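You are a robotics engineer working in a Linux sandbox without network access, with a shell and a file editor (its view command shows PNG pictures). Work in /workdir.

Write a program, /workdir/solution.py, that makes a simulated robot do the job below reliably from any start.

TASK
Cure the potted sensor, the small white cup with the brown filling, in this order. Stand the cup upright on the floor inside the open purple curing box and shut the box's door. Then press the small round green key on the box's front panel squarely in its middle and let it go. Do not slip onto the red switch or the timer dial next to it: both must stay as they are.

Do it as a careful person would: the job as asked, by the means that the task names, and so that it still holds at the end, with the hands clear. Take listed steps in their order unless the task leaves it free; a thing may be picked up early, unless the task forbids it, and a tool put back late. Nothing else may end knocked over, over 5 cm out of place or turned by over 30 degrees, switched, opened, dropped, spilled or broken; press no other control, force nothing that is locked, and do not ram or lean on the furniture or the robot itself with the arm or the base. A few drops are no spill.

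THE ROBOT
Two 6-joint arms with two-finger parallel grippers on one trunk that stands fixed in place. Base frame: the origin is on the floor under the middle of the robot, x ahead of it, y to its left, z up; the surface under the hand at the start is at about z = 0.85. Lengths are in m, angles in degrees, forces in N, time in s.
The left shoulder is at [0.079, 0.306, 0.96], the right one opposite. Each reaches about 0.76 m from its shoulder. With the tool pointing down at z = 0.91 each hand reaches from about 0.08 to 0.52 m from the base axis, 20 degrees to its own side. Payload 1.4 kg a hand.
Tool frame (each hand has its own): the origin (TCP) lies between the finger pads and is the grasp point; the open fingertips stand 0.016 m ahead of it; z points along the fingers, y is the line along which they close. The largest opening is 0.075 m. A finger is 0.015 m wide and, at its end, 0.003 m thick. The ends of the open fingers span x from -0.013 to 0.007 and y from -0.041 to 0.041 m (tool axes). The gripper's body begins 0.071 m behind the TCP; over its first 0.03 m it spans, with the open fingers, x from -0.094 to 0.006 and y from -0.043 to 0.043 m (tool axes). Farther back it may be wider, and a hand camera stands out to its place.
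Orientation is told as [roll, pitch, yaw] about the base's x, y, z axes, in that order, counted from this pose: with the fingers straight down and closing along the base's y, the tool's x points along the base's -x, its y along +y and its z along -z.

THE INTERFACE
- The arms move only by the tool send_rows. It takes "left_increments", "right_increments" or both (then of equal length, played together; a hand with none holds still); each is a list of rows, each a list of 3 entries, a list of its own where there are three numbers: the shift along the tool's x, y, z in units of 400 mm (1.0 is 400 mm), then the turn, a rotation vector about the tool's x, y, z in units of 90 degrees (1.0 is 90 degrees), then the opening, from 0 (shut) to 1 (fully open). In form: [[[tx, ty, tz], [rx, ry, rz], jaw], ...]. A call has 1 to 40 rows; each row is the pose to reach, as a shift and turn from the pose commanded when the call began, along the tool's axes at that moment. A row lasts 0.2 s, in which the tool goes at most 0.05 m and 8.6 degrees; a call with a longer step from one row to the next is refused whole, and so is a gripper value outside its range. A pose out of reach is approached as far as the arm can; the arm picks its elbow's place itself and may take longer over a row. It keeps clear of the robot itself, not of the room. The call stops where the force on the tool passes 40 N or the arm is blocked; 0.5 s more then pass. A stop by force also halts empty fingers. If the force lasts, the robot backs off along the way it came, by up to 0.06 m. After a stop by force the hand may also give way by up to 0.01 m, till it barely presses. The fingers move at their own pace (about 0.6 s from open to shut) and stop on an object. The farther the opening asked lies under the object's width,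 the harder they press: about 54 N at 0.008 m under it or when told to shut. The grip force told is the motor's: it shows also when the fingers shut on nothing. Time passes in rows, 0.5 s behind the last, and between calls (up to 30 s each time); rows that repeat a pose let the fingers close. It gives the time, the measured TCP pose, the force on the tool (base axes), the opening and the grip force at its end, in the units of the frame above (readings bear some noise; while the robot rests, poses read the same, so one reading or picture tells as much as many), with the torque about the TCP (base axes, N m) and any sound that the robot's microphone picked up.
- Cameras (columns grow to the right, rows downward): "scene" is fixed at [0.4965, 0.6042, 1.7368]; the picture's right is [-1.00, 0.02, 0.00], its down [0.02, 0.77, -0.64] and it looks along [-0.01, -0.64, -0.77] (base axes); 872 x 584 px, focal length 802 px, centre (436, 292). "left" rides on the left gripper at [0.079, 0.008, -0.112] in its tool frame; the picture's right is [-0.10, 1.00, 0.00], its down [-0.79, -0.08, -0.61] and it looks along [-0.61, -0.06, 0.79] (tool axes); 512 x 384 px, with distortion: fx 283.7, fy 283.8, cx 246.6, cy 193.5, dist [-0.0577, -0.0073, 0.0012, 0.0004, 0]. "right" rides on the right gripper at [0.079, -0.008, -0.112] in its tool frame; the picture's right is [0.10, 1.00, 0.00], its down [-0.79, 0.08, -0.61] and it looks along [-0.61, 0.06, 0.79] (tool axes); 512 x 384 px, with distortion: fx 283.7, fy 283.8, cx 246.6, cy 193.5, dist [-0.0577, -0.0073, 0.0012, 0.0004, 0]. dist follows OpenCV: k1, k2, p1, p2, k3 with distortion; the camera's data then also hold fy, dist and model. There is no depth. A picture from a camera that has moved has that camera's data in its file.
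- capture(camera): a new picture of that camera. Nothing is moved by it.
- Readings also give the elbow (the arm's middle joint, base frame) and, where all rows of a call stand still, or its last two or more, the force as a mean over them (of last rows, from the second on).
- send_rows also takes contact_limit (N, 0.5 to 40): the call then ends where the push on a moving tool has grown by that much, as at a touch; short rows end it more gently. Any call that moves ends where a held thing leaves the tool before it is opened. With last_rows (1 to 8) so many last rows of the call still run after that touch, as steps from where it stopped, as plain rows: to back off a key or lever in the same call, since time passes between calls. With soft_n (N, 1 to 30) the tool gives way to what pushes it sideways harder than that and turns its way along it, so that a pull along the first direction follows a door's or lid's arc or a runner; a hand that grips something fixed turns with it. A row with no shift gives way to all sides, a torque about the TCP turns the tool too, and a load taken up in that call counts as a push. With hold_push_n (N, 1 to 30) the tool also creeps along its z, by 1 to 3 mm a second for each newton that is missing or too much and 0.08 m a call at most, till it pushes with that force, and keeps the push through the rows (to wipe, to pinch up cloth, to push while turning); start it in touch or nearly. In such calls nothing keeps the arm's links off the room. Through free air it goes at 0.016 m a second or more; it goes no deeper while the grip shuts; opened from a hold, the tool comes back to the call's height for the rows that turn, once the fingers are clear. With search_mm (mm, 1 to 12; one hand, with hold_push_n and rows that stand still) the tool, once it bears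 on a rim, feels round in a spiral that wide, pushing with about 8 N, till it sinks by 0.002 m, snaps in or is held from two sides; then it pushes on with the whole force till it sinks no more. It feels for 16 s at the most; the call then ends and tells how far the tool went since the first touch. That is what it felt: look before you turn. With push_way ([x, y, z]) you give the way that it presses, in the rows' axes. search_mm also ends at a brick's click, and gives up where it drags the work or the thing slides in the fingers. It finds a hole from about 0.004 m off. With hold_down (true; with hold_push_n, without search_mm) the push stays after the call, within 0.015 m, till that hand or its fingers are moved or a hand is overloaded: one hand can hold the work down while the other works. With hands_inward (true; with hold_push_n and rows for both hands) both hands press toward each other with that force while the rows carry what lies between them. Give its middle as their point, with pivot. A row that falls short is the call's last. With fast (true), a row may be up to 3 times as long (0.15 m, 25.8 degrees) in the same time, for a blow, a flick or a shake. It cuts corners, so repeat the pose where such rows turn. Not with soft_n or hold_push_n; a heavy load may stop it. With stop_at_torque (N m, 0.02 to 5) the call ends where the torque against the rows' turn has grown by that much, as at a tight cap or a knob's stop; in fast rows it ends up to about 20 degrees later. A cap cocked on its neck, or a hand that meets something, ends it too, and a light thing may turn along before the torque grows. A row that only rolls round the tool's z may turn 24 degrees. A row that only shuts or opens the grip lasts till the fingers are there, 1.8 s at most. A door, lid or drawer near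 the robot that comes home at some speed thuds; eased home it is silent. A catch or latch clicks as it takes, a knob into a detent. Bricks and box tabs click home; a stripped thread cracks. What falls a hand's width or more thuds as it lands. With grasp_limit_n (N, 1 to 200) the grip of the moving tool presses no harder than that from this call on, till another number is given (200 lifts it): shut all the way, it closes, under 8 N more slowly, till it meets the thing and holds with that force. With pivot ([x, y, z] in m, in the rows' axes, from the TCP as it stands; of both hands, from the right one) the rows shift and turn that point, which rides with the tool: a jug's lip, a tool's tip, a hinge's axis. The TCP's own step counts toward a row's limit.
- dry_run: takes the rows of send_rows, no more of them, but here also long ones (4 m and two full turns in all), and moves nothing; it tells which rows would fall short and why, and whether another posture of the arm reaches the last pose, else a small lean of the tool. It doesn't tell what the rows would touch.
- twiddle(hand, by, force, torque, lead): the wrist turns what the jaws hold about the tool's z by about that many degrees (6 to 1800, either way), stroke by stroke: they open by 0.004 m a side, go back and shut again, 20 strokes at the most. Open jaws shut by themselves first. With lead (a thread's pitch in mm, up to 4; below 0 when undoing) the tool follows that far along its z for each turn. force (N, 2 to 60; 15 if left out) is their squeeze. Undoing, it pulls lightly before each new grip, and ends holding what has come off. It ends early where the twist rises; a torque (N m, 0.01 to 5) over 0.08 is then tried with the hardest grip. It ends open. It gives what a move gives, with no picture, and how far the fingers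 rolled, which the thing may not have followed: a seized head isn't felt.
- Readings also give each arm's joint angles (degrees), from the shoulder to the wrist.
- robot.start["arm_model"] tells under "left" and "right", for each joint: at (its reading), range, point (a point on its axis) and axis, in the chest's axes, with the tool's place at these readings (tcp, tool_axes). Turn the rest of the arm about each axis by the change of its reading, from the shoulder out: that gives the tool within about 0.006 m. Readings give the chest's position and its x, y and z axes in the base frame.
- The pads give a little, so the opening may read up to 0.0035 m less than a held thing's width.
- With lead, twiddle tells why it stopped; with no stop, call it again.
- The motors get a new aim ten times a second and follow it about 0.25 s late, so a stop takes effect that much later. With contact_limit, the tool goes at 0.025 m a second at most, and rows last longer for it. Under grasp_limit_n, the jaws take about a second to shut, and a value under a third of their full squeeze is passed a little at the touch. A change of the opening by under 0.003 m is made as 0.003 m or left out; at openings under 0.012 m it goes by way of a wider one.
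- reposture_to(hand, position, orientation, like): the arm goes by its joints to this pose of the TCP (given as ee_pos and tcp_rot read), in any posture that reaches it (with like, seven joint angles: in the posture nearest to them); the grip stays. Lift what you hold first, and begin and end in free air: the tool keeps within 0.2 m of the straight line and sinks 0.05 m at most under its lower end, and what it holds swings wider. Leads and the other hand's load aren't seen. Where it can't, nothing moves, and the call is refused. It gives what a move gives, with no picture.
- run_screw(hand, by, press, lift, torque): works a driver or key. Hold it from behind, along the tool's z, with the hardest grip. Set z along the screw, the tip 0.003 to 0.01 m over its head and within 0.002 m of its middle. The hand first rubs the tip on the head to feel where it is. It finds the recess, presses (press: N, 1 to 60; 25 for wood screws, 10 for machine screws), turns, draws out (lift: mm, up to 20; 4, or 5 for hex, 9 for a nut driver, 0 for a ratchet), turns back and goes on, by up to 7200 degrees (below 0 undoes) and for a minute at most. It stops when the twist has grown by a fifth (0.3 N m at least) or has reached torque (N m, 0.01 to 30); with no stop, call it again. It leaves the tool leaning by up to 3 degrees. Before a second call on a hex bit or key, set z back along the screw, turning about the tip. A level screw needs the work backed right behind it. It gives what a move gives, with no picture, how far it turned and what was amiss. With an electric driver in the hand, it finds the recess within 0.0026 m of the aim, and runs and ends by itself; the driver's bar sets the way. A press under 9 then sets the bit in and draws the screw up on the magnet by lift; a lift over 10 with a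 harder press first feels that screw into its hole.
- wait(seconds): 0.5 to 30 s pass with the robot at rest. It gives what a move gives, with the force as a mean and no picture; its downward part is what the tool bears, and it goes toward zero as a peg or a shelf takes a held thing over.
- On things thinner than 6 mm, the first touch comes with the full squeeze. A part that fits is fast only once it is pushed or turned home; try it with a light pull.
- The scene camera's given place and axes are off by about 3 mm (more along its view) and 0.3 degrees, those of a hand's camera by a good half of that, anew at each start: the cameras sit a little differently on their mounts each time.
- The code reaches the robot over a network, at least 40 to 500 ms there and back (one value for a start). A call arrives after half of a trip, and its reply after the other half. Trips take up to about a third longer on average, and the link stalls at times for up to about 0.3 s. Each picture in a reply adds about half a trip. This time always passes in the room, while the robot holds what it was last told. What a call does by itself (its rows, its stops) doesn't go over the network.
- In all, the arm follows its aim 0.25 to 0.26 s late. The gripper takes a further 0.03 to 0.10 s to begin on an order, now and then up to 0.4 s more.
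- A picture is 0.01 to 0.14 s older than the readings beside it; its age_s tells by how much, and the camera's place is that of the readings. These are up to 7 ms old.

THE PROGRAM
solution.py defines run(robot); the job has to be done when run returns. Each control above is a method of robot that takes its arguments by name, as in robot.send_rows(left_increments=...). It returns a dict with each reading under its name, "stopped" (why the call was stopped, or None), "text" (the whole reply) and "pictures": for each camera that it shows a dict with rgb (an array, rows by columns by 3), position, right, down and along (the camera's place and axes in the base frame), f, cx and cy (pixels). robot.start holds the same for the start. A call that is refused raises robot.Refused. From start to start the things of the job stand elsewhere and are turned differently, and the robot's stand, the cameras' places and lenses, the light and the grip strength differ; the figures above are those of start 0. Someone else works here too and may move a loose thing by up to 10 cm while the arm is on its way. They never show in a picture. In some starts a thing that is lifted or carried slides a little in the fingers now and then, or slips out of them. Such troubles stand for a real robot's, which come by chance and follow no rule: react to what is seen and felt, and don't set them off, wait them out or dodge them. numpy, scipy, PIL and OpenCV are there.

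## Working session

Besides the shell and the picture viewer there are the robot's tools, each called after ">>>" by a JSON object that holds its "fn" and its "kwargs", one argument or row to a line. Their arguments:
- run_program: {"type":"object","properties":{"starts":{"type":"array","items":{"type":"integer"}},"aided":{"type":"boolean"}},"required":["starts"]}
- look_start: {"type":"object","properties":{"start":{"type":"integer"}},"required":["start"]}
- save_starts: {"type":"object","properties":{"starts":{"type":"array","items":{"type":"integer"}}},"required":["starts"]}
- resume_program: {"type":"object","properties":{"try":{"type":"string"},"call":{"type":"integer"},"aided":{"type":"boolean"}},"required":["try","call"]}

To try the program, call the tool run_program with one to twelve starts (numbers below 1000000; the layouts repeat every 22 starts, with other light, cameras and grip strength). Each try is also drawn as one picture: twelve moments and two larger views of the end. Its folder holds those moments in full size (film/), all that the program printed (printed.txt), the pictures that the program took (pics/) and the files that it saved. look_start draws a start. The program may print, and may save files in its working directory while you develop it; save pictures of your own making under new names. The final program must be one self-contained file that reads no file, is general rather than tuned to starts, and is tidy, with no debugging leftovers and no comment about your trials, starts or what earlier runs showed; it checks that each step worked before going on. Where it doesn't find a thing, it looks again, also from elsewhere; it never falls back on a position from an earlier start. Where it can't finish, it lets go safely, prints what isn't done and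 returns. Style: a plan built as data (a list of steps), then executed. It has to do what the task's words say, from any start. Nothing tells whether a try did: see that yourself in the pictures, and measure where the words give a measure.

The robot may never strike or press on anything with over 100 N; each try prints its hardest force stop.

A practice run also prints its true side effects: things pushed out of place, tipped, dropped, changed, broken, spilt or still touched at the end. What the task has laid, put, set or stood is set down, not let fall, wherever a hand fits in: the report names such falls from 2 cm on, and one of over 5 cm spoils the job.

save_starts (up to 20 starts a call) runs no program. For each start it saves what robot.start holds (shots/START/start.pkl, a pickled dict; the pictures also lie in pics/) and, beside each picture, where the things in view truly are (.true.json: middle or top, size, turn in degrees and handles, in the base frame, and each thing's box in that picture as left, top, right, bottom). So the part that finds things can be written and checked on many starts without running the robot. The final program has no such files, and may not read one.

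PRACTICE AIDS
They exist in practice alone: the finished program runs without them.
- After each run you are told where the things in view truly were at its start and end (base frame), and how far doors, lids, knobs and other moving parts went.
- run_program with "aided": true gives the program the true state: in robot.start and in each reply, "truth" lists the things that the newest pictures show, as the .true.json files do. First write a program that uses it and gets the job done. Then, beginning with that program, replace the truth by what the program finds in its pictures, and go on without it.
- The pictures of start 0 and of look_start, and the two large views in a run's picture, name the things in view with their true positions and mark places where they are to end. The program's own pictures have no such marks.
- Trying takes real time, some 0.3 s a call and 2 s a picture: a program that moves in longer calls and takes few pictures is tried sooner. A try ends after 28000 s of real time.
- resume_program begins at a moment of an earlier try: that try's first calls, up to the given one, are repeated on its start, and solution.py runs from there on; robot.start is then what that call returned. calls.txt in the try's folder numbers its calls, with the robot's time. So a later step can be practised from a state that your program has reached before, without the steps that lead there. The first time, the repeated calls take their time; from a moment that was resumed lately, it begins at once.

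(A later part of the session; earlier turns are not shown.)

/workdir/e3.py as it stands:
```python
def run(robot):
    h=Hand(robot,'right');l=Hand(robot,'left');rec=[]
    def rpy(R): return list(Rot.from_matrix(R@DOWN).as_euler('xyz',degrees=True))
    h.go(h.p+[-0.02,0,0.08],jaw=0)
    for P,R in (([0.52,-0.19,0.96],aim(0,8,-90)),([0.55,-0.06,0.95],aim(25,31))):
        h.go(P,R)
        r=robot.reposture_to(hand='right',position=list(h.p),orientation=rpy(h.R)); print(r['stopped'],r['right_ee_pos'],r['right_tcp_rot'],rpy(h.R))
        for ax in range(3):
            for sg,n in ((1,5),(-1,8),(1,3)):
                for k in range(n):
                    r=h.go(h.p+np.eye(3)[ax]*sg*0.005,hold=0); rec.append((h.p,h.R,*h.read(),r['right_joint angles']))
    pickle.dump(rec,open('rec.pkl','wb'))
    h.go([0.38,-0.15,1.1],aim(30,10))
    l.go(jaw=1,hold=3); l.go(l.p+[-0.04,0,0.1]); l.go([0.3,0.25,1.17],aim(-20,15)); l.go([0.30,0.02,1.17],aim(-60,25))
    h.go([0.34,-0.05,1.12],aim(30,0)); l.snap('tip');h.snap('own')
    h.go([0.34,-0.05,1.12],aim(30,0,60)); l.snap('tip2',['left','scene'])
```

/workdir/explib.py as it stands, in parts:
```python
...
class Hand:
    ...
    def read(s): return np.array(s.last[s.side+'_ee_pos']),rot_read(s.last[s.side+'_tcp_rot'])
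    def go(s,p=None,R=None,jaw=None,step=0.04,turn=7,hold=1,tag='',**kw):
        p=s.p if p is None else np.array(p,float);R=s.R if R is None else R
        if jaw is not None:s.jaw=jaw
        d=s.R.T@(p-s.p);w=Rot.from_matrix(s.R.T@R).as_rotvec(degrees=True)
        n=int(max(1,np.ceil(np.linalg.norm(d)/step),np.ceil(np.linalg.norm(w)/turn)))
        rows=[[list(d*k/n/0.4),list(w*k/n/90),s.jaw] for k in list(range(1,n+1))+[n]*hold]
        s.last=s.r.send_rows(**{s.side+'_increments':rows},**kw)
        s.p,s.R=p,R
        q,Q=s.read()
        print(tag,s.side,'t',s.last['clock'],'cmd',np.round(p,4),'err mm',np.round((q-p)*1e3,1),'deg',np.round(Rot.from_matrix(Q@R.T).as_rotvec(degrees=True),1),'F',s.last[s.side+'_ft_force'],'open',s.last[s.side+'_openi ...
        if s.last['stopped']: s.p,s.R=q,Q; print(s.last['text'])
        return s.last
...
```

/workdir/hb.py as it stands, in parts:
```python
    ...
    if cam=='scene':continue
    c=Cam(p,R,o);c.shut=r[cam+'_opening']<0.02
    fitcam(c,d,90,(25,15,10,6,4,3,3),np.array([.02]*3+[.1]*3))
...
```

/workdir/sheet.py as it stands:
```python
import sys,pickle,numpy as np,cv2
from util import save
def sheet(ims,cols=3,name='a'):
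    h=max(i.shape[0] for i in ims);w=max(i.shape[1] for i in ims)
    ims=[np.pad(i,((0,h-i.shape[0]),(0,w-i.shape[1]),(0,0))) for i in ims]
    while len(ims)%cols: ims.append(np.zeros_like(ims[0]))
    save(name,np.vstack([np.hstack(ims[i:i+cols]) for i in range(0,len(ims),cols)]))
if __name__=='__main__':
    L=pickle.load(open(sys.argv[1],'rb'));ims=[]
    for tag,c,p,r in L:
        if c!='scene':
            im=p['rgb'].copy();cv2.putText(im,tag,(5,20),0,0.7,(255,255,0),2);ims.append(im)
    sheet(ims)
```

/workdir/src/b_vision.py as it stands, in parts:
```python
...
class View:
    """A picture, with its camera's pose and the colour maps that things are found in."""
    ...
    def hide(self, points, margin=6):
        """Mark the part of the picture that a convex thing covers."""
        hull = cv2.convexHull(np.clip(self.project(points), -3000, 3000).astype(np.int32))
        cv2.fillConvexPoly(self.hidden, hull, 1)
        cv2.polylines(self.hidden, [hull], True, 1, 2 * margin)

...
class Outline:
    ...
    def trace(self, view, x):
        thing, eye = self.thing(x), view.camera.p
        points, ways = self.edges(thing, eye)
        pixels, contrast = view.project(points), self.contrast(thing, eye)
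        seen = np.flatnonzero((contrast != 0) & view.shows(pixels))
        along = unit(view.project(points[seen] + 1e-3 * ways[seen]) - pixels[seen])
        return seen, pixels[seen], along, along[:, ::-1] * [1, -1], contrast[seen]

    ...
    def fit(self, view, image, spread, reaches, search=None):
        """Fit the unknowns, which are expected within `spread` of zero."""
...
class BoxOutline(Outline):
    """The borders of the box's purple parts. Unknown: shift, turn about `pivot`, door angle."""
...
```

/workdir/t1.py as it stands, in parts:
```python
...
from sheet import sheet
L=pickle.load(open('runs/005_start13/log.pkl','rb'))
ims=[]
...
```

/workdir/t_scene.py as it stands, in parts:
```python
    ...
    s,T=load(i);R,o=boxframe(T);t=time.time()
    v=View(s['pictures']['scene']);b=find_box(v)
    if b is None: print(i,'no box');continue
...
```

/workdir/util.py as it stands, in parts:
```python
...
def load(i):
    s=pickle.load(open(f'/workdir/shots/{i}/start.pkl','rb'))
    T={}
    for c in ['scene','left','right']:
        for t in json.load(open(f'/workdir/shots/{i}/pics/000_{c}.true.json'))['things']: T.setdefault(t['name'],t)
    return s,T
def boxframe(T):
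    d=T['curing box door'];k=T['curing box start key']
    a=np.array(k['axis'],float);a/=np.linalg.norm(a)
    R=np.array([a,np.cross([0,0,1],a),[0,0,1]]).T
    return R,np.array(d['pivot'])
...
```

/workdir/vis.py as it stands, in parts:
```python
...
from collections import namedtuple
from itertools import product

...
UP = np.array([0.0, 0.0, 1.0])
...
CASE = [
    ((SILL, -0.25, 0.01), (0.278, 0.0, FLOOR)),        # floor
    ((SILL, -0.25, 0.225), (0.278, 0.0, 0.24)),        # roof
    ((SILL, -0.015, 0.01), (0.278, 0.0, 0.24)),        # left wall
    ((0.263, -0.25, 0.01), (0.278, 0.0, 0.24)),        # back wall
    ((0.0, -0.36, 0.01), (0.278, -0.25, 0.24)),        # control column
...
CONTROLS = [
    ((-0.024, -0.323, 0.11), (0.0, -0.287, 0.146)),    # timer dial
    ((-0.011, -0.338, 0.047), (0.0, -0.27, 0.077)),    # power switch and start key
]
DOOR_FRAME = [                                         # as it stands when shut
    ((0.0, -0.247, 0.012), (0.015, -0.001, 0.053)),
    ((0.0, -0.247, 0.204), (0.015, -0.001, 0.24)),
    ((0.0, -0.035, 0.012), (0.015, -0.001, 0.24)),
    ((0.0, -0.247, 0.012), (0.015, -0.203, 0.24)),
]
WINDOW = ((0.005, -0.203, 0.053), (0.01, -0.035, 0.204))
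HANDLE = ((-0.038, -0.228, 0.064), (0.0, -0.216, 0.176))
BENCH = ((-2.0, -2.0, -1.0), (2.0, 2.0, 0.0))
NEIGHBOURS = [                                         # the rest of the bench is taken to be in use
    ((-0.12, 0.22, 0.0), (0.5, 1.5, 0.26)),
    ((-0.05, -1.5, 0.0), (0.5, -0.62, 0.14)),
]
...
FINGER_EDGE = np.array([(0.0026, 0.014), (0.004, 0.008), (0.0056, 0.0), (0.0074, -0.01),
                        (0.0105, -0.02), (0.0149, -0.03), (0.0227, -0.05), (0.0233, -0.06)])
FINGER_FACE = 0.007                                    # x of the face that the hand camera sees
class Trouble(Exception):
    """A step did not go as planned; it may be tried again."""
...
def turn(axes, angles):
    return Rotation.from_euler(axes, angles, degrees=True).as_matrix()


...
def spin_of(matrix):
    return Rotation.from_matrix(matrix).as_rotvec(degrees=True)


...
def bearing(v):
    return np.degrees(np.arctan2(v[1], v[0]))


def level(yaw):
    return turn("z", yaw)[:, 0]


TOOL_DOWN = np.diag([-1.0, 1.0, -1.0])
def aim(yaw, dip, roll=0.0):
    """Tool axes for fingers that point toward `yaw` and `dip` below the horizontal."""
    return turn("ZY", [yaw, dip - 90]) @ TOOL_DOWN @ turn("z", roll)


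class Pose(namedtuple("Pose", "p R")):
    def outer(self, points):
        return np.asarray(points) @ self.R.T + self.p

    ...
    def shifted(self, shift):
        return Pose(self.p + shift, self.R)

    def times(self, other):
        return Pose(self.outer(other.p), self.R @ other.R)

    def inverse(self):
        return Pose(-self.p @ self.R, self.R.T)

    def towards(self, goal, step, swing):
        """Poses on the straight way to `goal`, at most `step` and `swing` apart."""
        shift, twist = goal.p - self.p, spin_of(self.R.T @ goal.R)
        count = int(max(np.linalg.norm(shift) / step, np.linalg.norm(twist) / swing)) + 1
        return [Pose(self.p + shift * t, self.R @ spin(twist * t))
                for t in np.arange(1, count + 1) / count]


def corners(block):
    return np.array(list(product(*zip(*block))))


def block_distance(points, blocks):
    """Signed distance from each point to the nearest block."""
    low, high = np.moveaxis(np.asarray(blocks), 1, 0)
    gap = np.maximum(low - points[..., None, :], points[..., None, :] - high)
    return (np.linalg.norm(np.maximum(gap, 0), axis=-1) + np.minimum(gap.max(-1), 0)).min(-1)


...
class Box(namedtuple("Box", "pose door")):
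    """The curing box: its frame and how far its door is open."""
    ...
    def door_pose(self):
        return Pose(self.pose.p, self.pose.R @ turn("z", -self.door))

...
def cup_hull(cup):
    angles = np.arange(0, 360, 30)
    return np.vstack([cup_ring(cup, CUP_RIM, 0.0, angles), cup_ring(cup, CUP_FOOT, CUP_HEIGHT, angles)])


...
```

View /workdir/v/a.png

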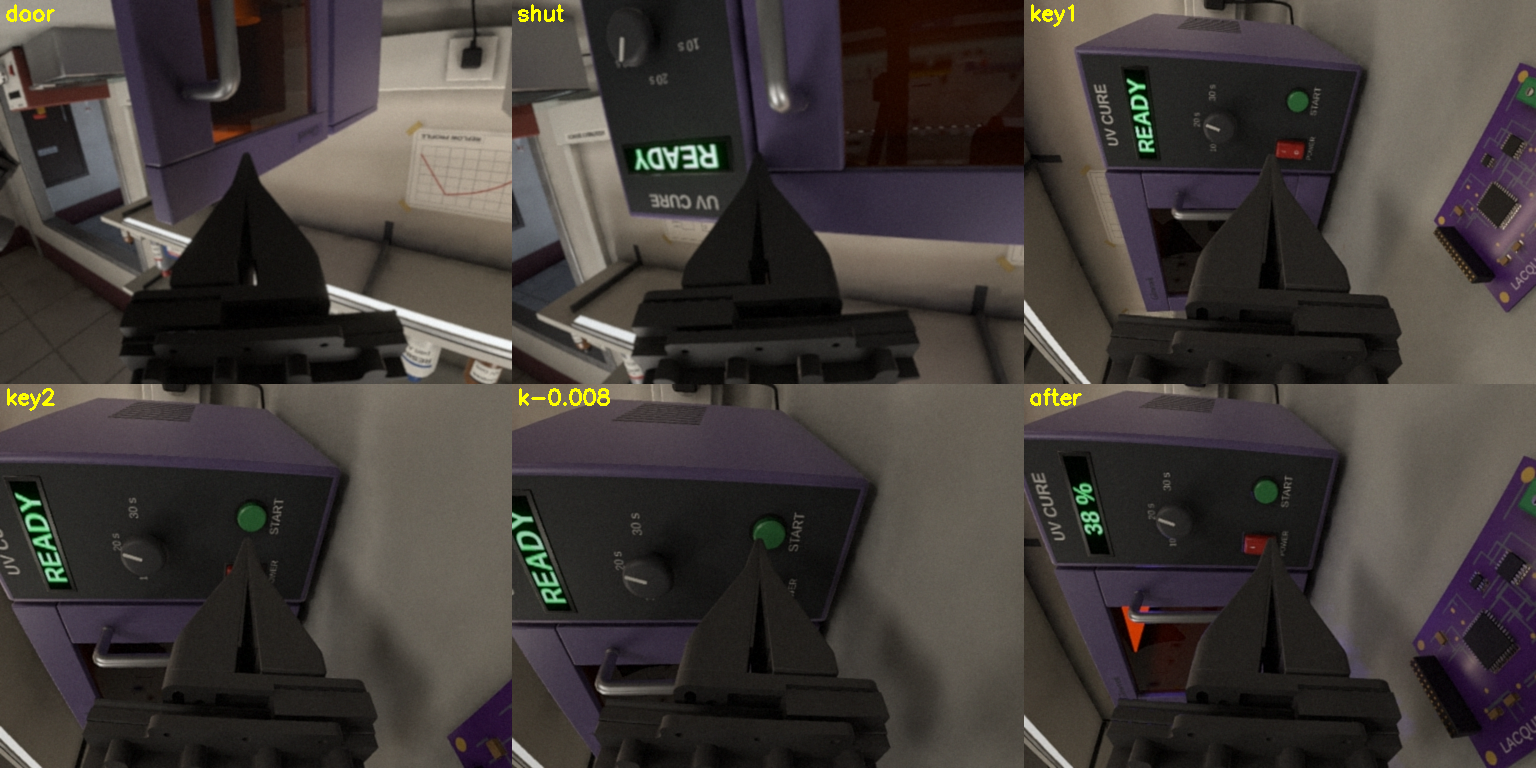

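```bash
cd /workdir && cat > src/c_arm.py <<'E'
# -------------------------------------------------------------------------------------- arms

UPPER_ARM, FOREARM, WRIST_LINK, SHOULDER_OFFSET = 0.264, 0.2522, 0.0741, 0.02
WRIST = np.array([-0.0444, 0.0, -0.1662])              # in the tool frame
# The joints: heading, slope of the upper arm, bend of the elbow, the wrist's pitch, yaw and roll.
JOINT_RANGE = np.array([(-100, -20, 16, -70, -84, -114), (100, 165, 155, 98, 84, 114)])
FRICTION = np.array([0.2, 0.68, 0.45, 0.48, 0.32, 0.28])   # how far each joint trails its aim
FLAW_SPREAD = np.array([1.0, 1.0, 1.0, 2.0, 2.0, 2.0, 0.006, 0.006, 0.004])
GRIP_FORCE = 12


def joint_angles(shoulder, tool):
    """The joints that put the tool there; the bend is 0 if that is out of reach."""
    wrist = tool.outer(WRIST) - shoulder
    heading = bearing(wrist)
    x, y, z = (turn("z", -heading) @ tool.R).T
    slope = np.arctan2(z[2], z[0])
    above = np.array([-np.sin(slope), 0, np.cos(slope)])
    out = np.hypot(*wrist[:2]) - WRIST_LINK * np.cos(slope) - SHOULDER_OFFSET
    up = wrist[2] - WRIST_LINK * np.sin(slope)
    bend = np.arccos(np.clip((out ** 2 + up ** 2 - UPPER_ARM ** 2 - FOREARM ** 2) / (2 * UPPER_ARM * FOREARM), -1, 1))
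    lift = np.arctan2(up, out) + np.arctan2(FOREARM * np.sin(bend), UPPER_ARM + FOREARM * np.cos(bend))
    return np.r_[heading, np.degrees([lift, bend, lift - bend - slope, np.arcsin(z[1]),
                                      np.arctan2(y @ above, -x @ above)])]


def skeleton(shoulder, joints):
    """Shoulder, elbow, end of the forearm and wrist, and the axes of the wrist's link."""
    heading, lift, bend, pitch = joints[:4]
    slopes = np.array([0, lift, lift - bend, lift - bend - pitch])
    links = np.outer(np.cos(np.radians(slopes)), level(heading)) + np.outer(np.sin(np.radians(slopes)), UP)
    lengths = np.array([SHOULDER_OFFSET, UPPER_ARM, FOREARM, WRIST_LINK])
    return shoulder + np.cumsum(links * lengths[:, None], 0), turn("ZY", [heading, -slopes[3]])


def tool_pose(shoulder, joints):
    points, link = skeleton(shoulder, joints)
    axes = link @ turn("ZYZ", [joints[4], 90, joints[5]])
    return Pose(points[3] - axes @ WRIST, axes)


def finger_points(opening, side):
    """Points over the back of a finger, in the tool frame."""
    return np.array([(x, side * (opening / 2 + thickness), z) for thickness, z in FINGER_EDGE
                     for x in np.linspace(FINGER_FACE, np.interp(z, [-0.06, 0.014], [-0.09, -0.001]), 4)])


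@lru_cache
def hand_balls(opening):
    """Middles and radii of balls that mark the hand's outside, in the tool frame."""
    body = [(x, y, z) for x in np.linspace(-0.094, 0.006, 5) for y in (-0.045, 0.045) for z in (-0.071, -0.1)]
    body += [(x, y, z) for x in (-0.094, 0.006) for y in (-0.022, 0, 0.022) for z in (-0.071, -0.1)]
    parts = [(finger_points(opening, 1), 0.0), (finger_points(opening, -1), 0.0), (body, 0.0),
             ([(-0.044, 0, z) for z in (-0.11, -0.14, -0.17)], 0.032),
             ([(0.082, y, -0.117) for y in (-0.008, 0.008)], 0.016), ([(0.04, 0, -0.125)], 0.014)]
    return (np.vstack([points for points, _ in parts]),
            np.concatenate([np.full(len(points), radius) for points, radius in parts]))


class Arm:
    """One arm. Poses are true ones: what the cameras have shown of the arm's flaws is allowed for."""

    def __init__(self, robot, side):
        self.robot, self.side = robot, side
        self.outward = 1 if side == "left" else -1
        self.shoulder = np.array(robot.start["chest position"]) + [0.06, 0.3 * self.outward, 0]
        self.flaws = np.zeros(len(FLAW_SPREAD))        # offsets of the joints and of the shoulder
        self.lens_shift = np.zeros(3)                  # of the hand camera, in the tool frame
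        self.lags, self.lead = np.array([-FRICTION, FRICTION]), np.zeros(6)
        self.jaw, self.held, self.clicked = 1.0, None, False
        self.note(robot.start)
        self.command, self.in_step = self.read, False

    def note(self, reply):
        self.read = Pose(np.array(reply[self.side + "_ee_pos"]), turn("xyz", reply[self.side + "_tcp_rot"]) @ TOOL_DOWN)
        self.joints = joint_angles(self.shoulder, self.read)
        self.readings = reply[self.side + "_joint angles"]
        self.opening, self.force = reply[self.side + "_opening"], np.array(reply[self.side + "_ft_force"])
        self.clicked |= "click" in str(reply.get("heard"))

    def flawed(self, flaws):
        return tool_pose(self.shoulder + flaws[6:], self.joints + flaws[:6])

    @property
    def tool(self):
        return self.flawed(self.flaws)

    def joints_for(self, tool):
        return joint_angles(self.shoulder + self.flaws[6:], tool) - self.flaws[:6]

    def learn(self, tool):
        """Take the least change of the flaws that explains the tool being seen at this pose."""
        def miss(flaws):
            guess = self.flawed(flaws)
            return np.r_[tool.p - guess.p, spin_of(tool.R @ guess.R.T)]

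        for _ in range(2):
            base = miss(self.flaws)
            slopes = np.column_stack([base - miss(self.flaws + nudge) for nudge in np.diag(FLAW_SPREAD / 10)])
            self.flaws = self.flaws + FLAW_SPREAD / 10 * np.linalg.lstsq(slopes, base, rcond=None)[0]

    def heading(self, point):
        return bearing(point - self.shoulder)

    def tucked(self, heading, height=1.05):
        return Pose(self.shoulder * [1, 1, 0] + 0.22 * level(heading) + height * UP, aim(heading, 65))

    @property
    def rest(self):
        return self.tucked(45 * self.outward)

    def clearance(self, tool, box, opening, others=()):
        """The least gap between the arm, with its tool there, and the room; -1 if it can't get there."""
        joints = self.joints_for(tool)
        if np.any(joints < JOINT_RANGE[0]) or np.any(joints > JOINT_RANGE[1]):
            return -1.0
        (shoulder, elbow, knuckle, wrist), link = skeleton(self.shoulder + self.flaws[6:], joints + self.flaws[:6])
        limbs = np.vstack([np.linspace(shoulder, elbow, 6), np.linspace(elbow, knuckle, 10),
                           [(knuckle + wrist) / 2, wrist + 0.03 * link[:, 2], wrist + 0.06 * link[:, 2]]])
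        points, radii = hand_balls(round(opening, 3))
        points, radii = np.vstack([tool.outer(points), limbs]), np.r_[radii, np.full(len(limbs), 0.032)]
        gaps = np.minimum(block_distance(box.pose.inner(points), CASE + CONTROLS + NEIGHBOURS + [BENCH, *others]),
                          block_distance(box.door_pose.inner(points), DOOR_FRAME + [WINDOW, HANDLE]))
        return (gaps - radii).min()

    def send(self, commands, **options):
        for first in range(0, len(commands), 40):
            part, start = commands[first:first + 40], self.command
            rows = [[list(start.inner(pose.p) / 0.4), list(spin_of(start.R.T @ pose.R) / 90), self.jaw]
                    for pose in part]
            reply = self.robot.send_rows(**{self.side + "_increments": rows}, **options)
            self.note(reply)
            self.command = part[-1]
            if reply["stopped"]:
                self.command, self.lead, self.in_step = self.read, np.zeros(6), False
                raise Trouble(f"the {self.side} arm was stopped: {reply['stopped']}")

    def get_in_step(self):
        """After a stop the arm's aim is unknown: set it anew, in free air."""
        if not self.in_step:
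            pose = self.read
            angles = Rotation.from_matrix(pose.R @ TOOL_DOWN).as_euler("xyz", degrees=True)
            self.note(self.robot.reposture_to(hand=self.side, position=list(pose.p), orientation=list(angles),
                                              like=self.readings))
            self.command, self.lead, self.in_step = pose, np.zeros(6), True

    def follow(self, poses, touching=False):
        """Lead the tool through the poses, aiming each joint ahead by as much as it trails."""
        commands, last = [self.command], self.joints
        for pose in poses:
            joints = self.joints_for(pose)
            self.lead, last = np.clip(self.lead + 10 * (joints - last), *self.lags), joints
            commands += commands[-1].towards(tool_pose(self.shoulder, joints + self.lead), 0.045, 8)
        self.send(commands[1:])
        if not touching:
            lag = joint_angles(self.shoulder, self.command) - self.joints
            sure = np.clip(lag, np.outer([-2.2, -0.1], FRICTION).reshape(2, 6), np.outer([0.1, 2.2], FRICTION))
            self.lags = np.sort(np.where(self.lead == self.lags, sure, self.lags), 0)
            self.lead = np.clip(lag, *self.lags)

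    def go(self, goal, step=0.03, within=0.01, touching=False):
        self.follow(self.tool.towards(goal, step, 6), touching)
        for _ in range(0 if touching else 3):
            if np.linalg.norm(self.tool.p - goal.p) > within:
                self.follow([goal])

    def set_jaw(self, jaw):
        self.jaw = jaw
        self.send([self.command] * 6, grasp_limit_n=GRIP_FORCE)

    def view(self):
        """A picture from the hand camera, with the hand itself marked as hiding what lies behind."""
        view, tool = View(self.robot.capture(camera=self.side)["pictures"][self.side]), self.tool
        view.camera = tool.times(self.read.inverse().times(view.camera).shifted(self.lens_shift))
        return view

    def hide_hand(self, view):
        tool = self.tool
        for side in (1, -1):
            back = finger_points(self.opening, side)
            inner = back * [1, 0, 1] + [0, side * self.opening / 2, 0]
            view.hide(tool.outer(np.vstack([back, inner])), 5)
        view.hide(tool.outer(corners(((-0.094, -0.05, -0.1), (0.008, 0.05, -0.058)))))
        if self.held:
            view.hide(cup_hull(tool.times(self.held)), 8)


E
sed -i 's/^from itertools import product/from functools import lru_cache\nfrom itertools import product/; /from scipy.optimize import least_squares/d' src/a_head.py
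cat src/a_head.py src/b_vision.py src/c_arm.py > vis.py
cat > t2.py <<'E'
import pickle,time
from util import *
from sheet import sheet
from vis import *
np.set_printoptions(precision=1,suppress=True,linewidth=150)
s,T=load(13);R,o=boxframe(T)
L=pickle.load(open('runs/005_start13/log.pkl','rb'))
class Fake:
    start=s
    def capture(self,camera): return {'pictures':{camera:self.p}}
f=Fake();arms={k:Arm(f,k) for k in('left','right')}
a=arms['right'];print(a.read.p-a.tool.p,spin_of(a.read.R@a.tool.R.T),a.joints)
ims=[]
for tag,c,p,r in L:
    if c=='scene' or tag not in 'pre45 at45 over pre31 at31 in out door shut key1 key2 k-0.008'.split(): continue
    a=arms[c];a.note(r);f.p=p;v=a.view();a.hide_hand(v)
    box=Box(Pose(o,R),0.0 if tag in('shut',) or tag[0]=='k' else 90.0)
    t=time.time()
    ol=BoxOutline(box,a.tool.p);fit=ol.fit(v,v.purple,[.012]*3+[4]*3+[2],(8,5,3,2,2),(45,[-5,0,5],[.94,1,1.06]))
    C=box.pose.times(fit.found.pose.inverse());old=a.tool;new=C.times(old);a.learn(new);v.camera=C.times(v.camera)
    print(tag,fit.count,round(fit.share,2),'shift',(new.p-old.p)*1e3,spin_of(C.R),'doubt',fit.doubt*[1e3,1e3,1e3,1,1,1,1],'flaws',a.flaws*([1]*6+[1e3]*3),'door %.1f'%fit.found.door,'%.2f'%(time.time()-t))
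    im=(255*(p['rgb']/255)**.7).astype(np.uint8);im[v.hidden>0,2]=120
    seen,px,*_=BoxOutline(Box(box.pose,fit.found.door),a.tool.p).trace(v,np.zeros(7))
    for u in px: cv2.circle(im,tuple(np.rint(u).astype(int)),1,(255,255,0),-1)
    cv2.putText(im,tag,(5,20),0,0.7,(255,255,0),2);ims.append(im)
sheet(ims,3,'a')
E
python3 t2.py
```

```text
[-0.  0. -0.] [-0.  0. -0.] [ 0.3 63.2 79.5 73.6 -0.4 -0.2]
pre45 152 0.85 shift [-8.8 -6.7  2.4] [0.3 0.  1.1] doubt [0.7 0.9 0.5 0.1 0.2 0.1 2. ] flaws [-0.5  0.6  0.3  0.3  1.4 -0.9 -6.7 -5.5  0.4] door 90.0 0.14
at45 99 0.67 shift [ 3.4  7.1 -2.6] [-0.   0.1 -0.9] doubt [1.2 2.4 0.7 0.1 0.2 0.4 2. ] flaws [-0.   0.2  0.2  0.1  0.4  0.1 -3.8 -0.9 -0.2] door 90.0 0.14
over 124 0.73 shift [ 4.2  1.5 -2.1] [-0.7 -1.7  0.3] doubt [3.2 0.8 1.3 0.3 0.3 0.8 1.2] flaws [ 0.2 -0.1  0.4 -1.6 -0.6 -1.  -4.9 -0.4 -2.2] door 88.6 0.14
pre31 249 0.75 shift [-5.7  1.8  5. ] [-0.2  1.8 -1.1] doubt [0.5 0.4 0.2 0.  0.1 0.1 0.3] flaws [ 0.5  0.6 -0.2  1.4 -1.5  0.3 -5.3  3.4  2.8] door 88.7 0.17
at31 109 0.73 shift [15.3 -3.5 -6.2] [ 0.2 -1.4  3.8] doubt [4.1 0.9 0.5 0.1 0.2 1.  1.6] flaws [-0.4 -0.6 -0.3 -1.1  2.3 -2.5  4.6 -2.9 -1.1] door 88.4 0.13
in 63 0.94 shift [-7.8 -0.2  0.9] [-0.2  0.7 -1.7] doubt [3.8 8.8 2.8 1.6 0.6 2.1 1.7] flaws [-0.1 -0.3 -0.2 -0.1  0.5 -1.4 -0.8 -2.  -0.5] door 89.6 0.12
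out 148 0.8 shift [-3.   2.5 -0.1] [ 0.1 -0.8 -0.8] doubt [0.2 0.1 0.3 0.1 0.2 0.1 0.4] flaws [ 0.3 -0.3  0.  -1.2 -0.6 -1.  -5.  -0.7 -1.9] door 91.4 0.14
door 223 0.98 shift [-1.6  2.2 -1.4] [-0.2 -0.   1.1] doubt [0.5 0.9 0.6 0.2 0.1 0.1 0.2] flaws [ 0.2  0.2  0.3 -0.4  0.8 -0.5 -2.6 -0.5 -1.3] door 90.0 0.15
shut 142 0.86 shift [ 1.2 -8.  -1.2] [ 1.6  0.2 -5.4] doubt [0.5 0.2 0.3 0.1 0.1 0.2 0.2] flaws [ 0.2  0.2  0.2  0.1 -3.8  2.5  4.   0.8 -0.1] door -2.0 0.14
key1 341 0.82 shift [-1.3 -4.8  0.9] [-0.3 -0.2  0.6] doubt [0.2 0.2 0.5 0.  0.1 0.  0.1] flaws [ 0.  -0.2  0.3 -1.7  0.1 -1.6 -6.6 -5.2 -2.2] door 1.4 0.19
key2 275 0.87 shift [1.2 3.4 0.7] [0.  0.2 0.2] doubt [0.3 0.1 0.3 0.  0.1 0.  0.1] flaws [ 0.2 -0.1  0.2 -1.2  0.1 -1.4 -5.5 -3.6 -1.4] door 1.0 0.16
k-0.008 278 0.97 shift [-1.6 -0.5  2. ] [-0.   0.5  0.1] doubt [0.4 0.1 0.4 0.1 0.1 0.  0.1] flaws [ 0.2  0.4  0.3 -0.3  0.3 -1.2 -6.8 -4.3  0.5] door 1.5 0.15
```

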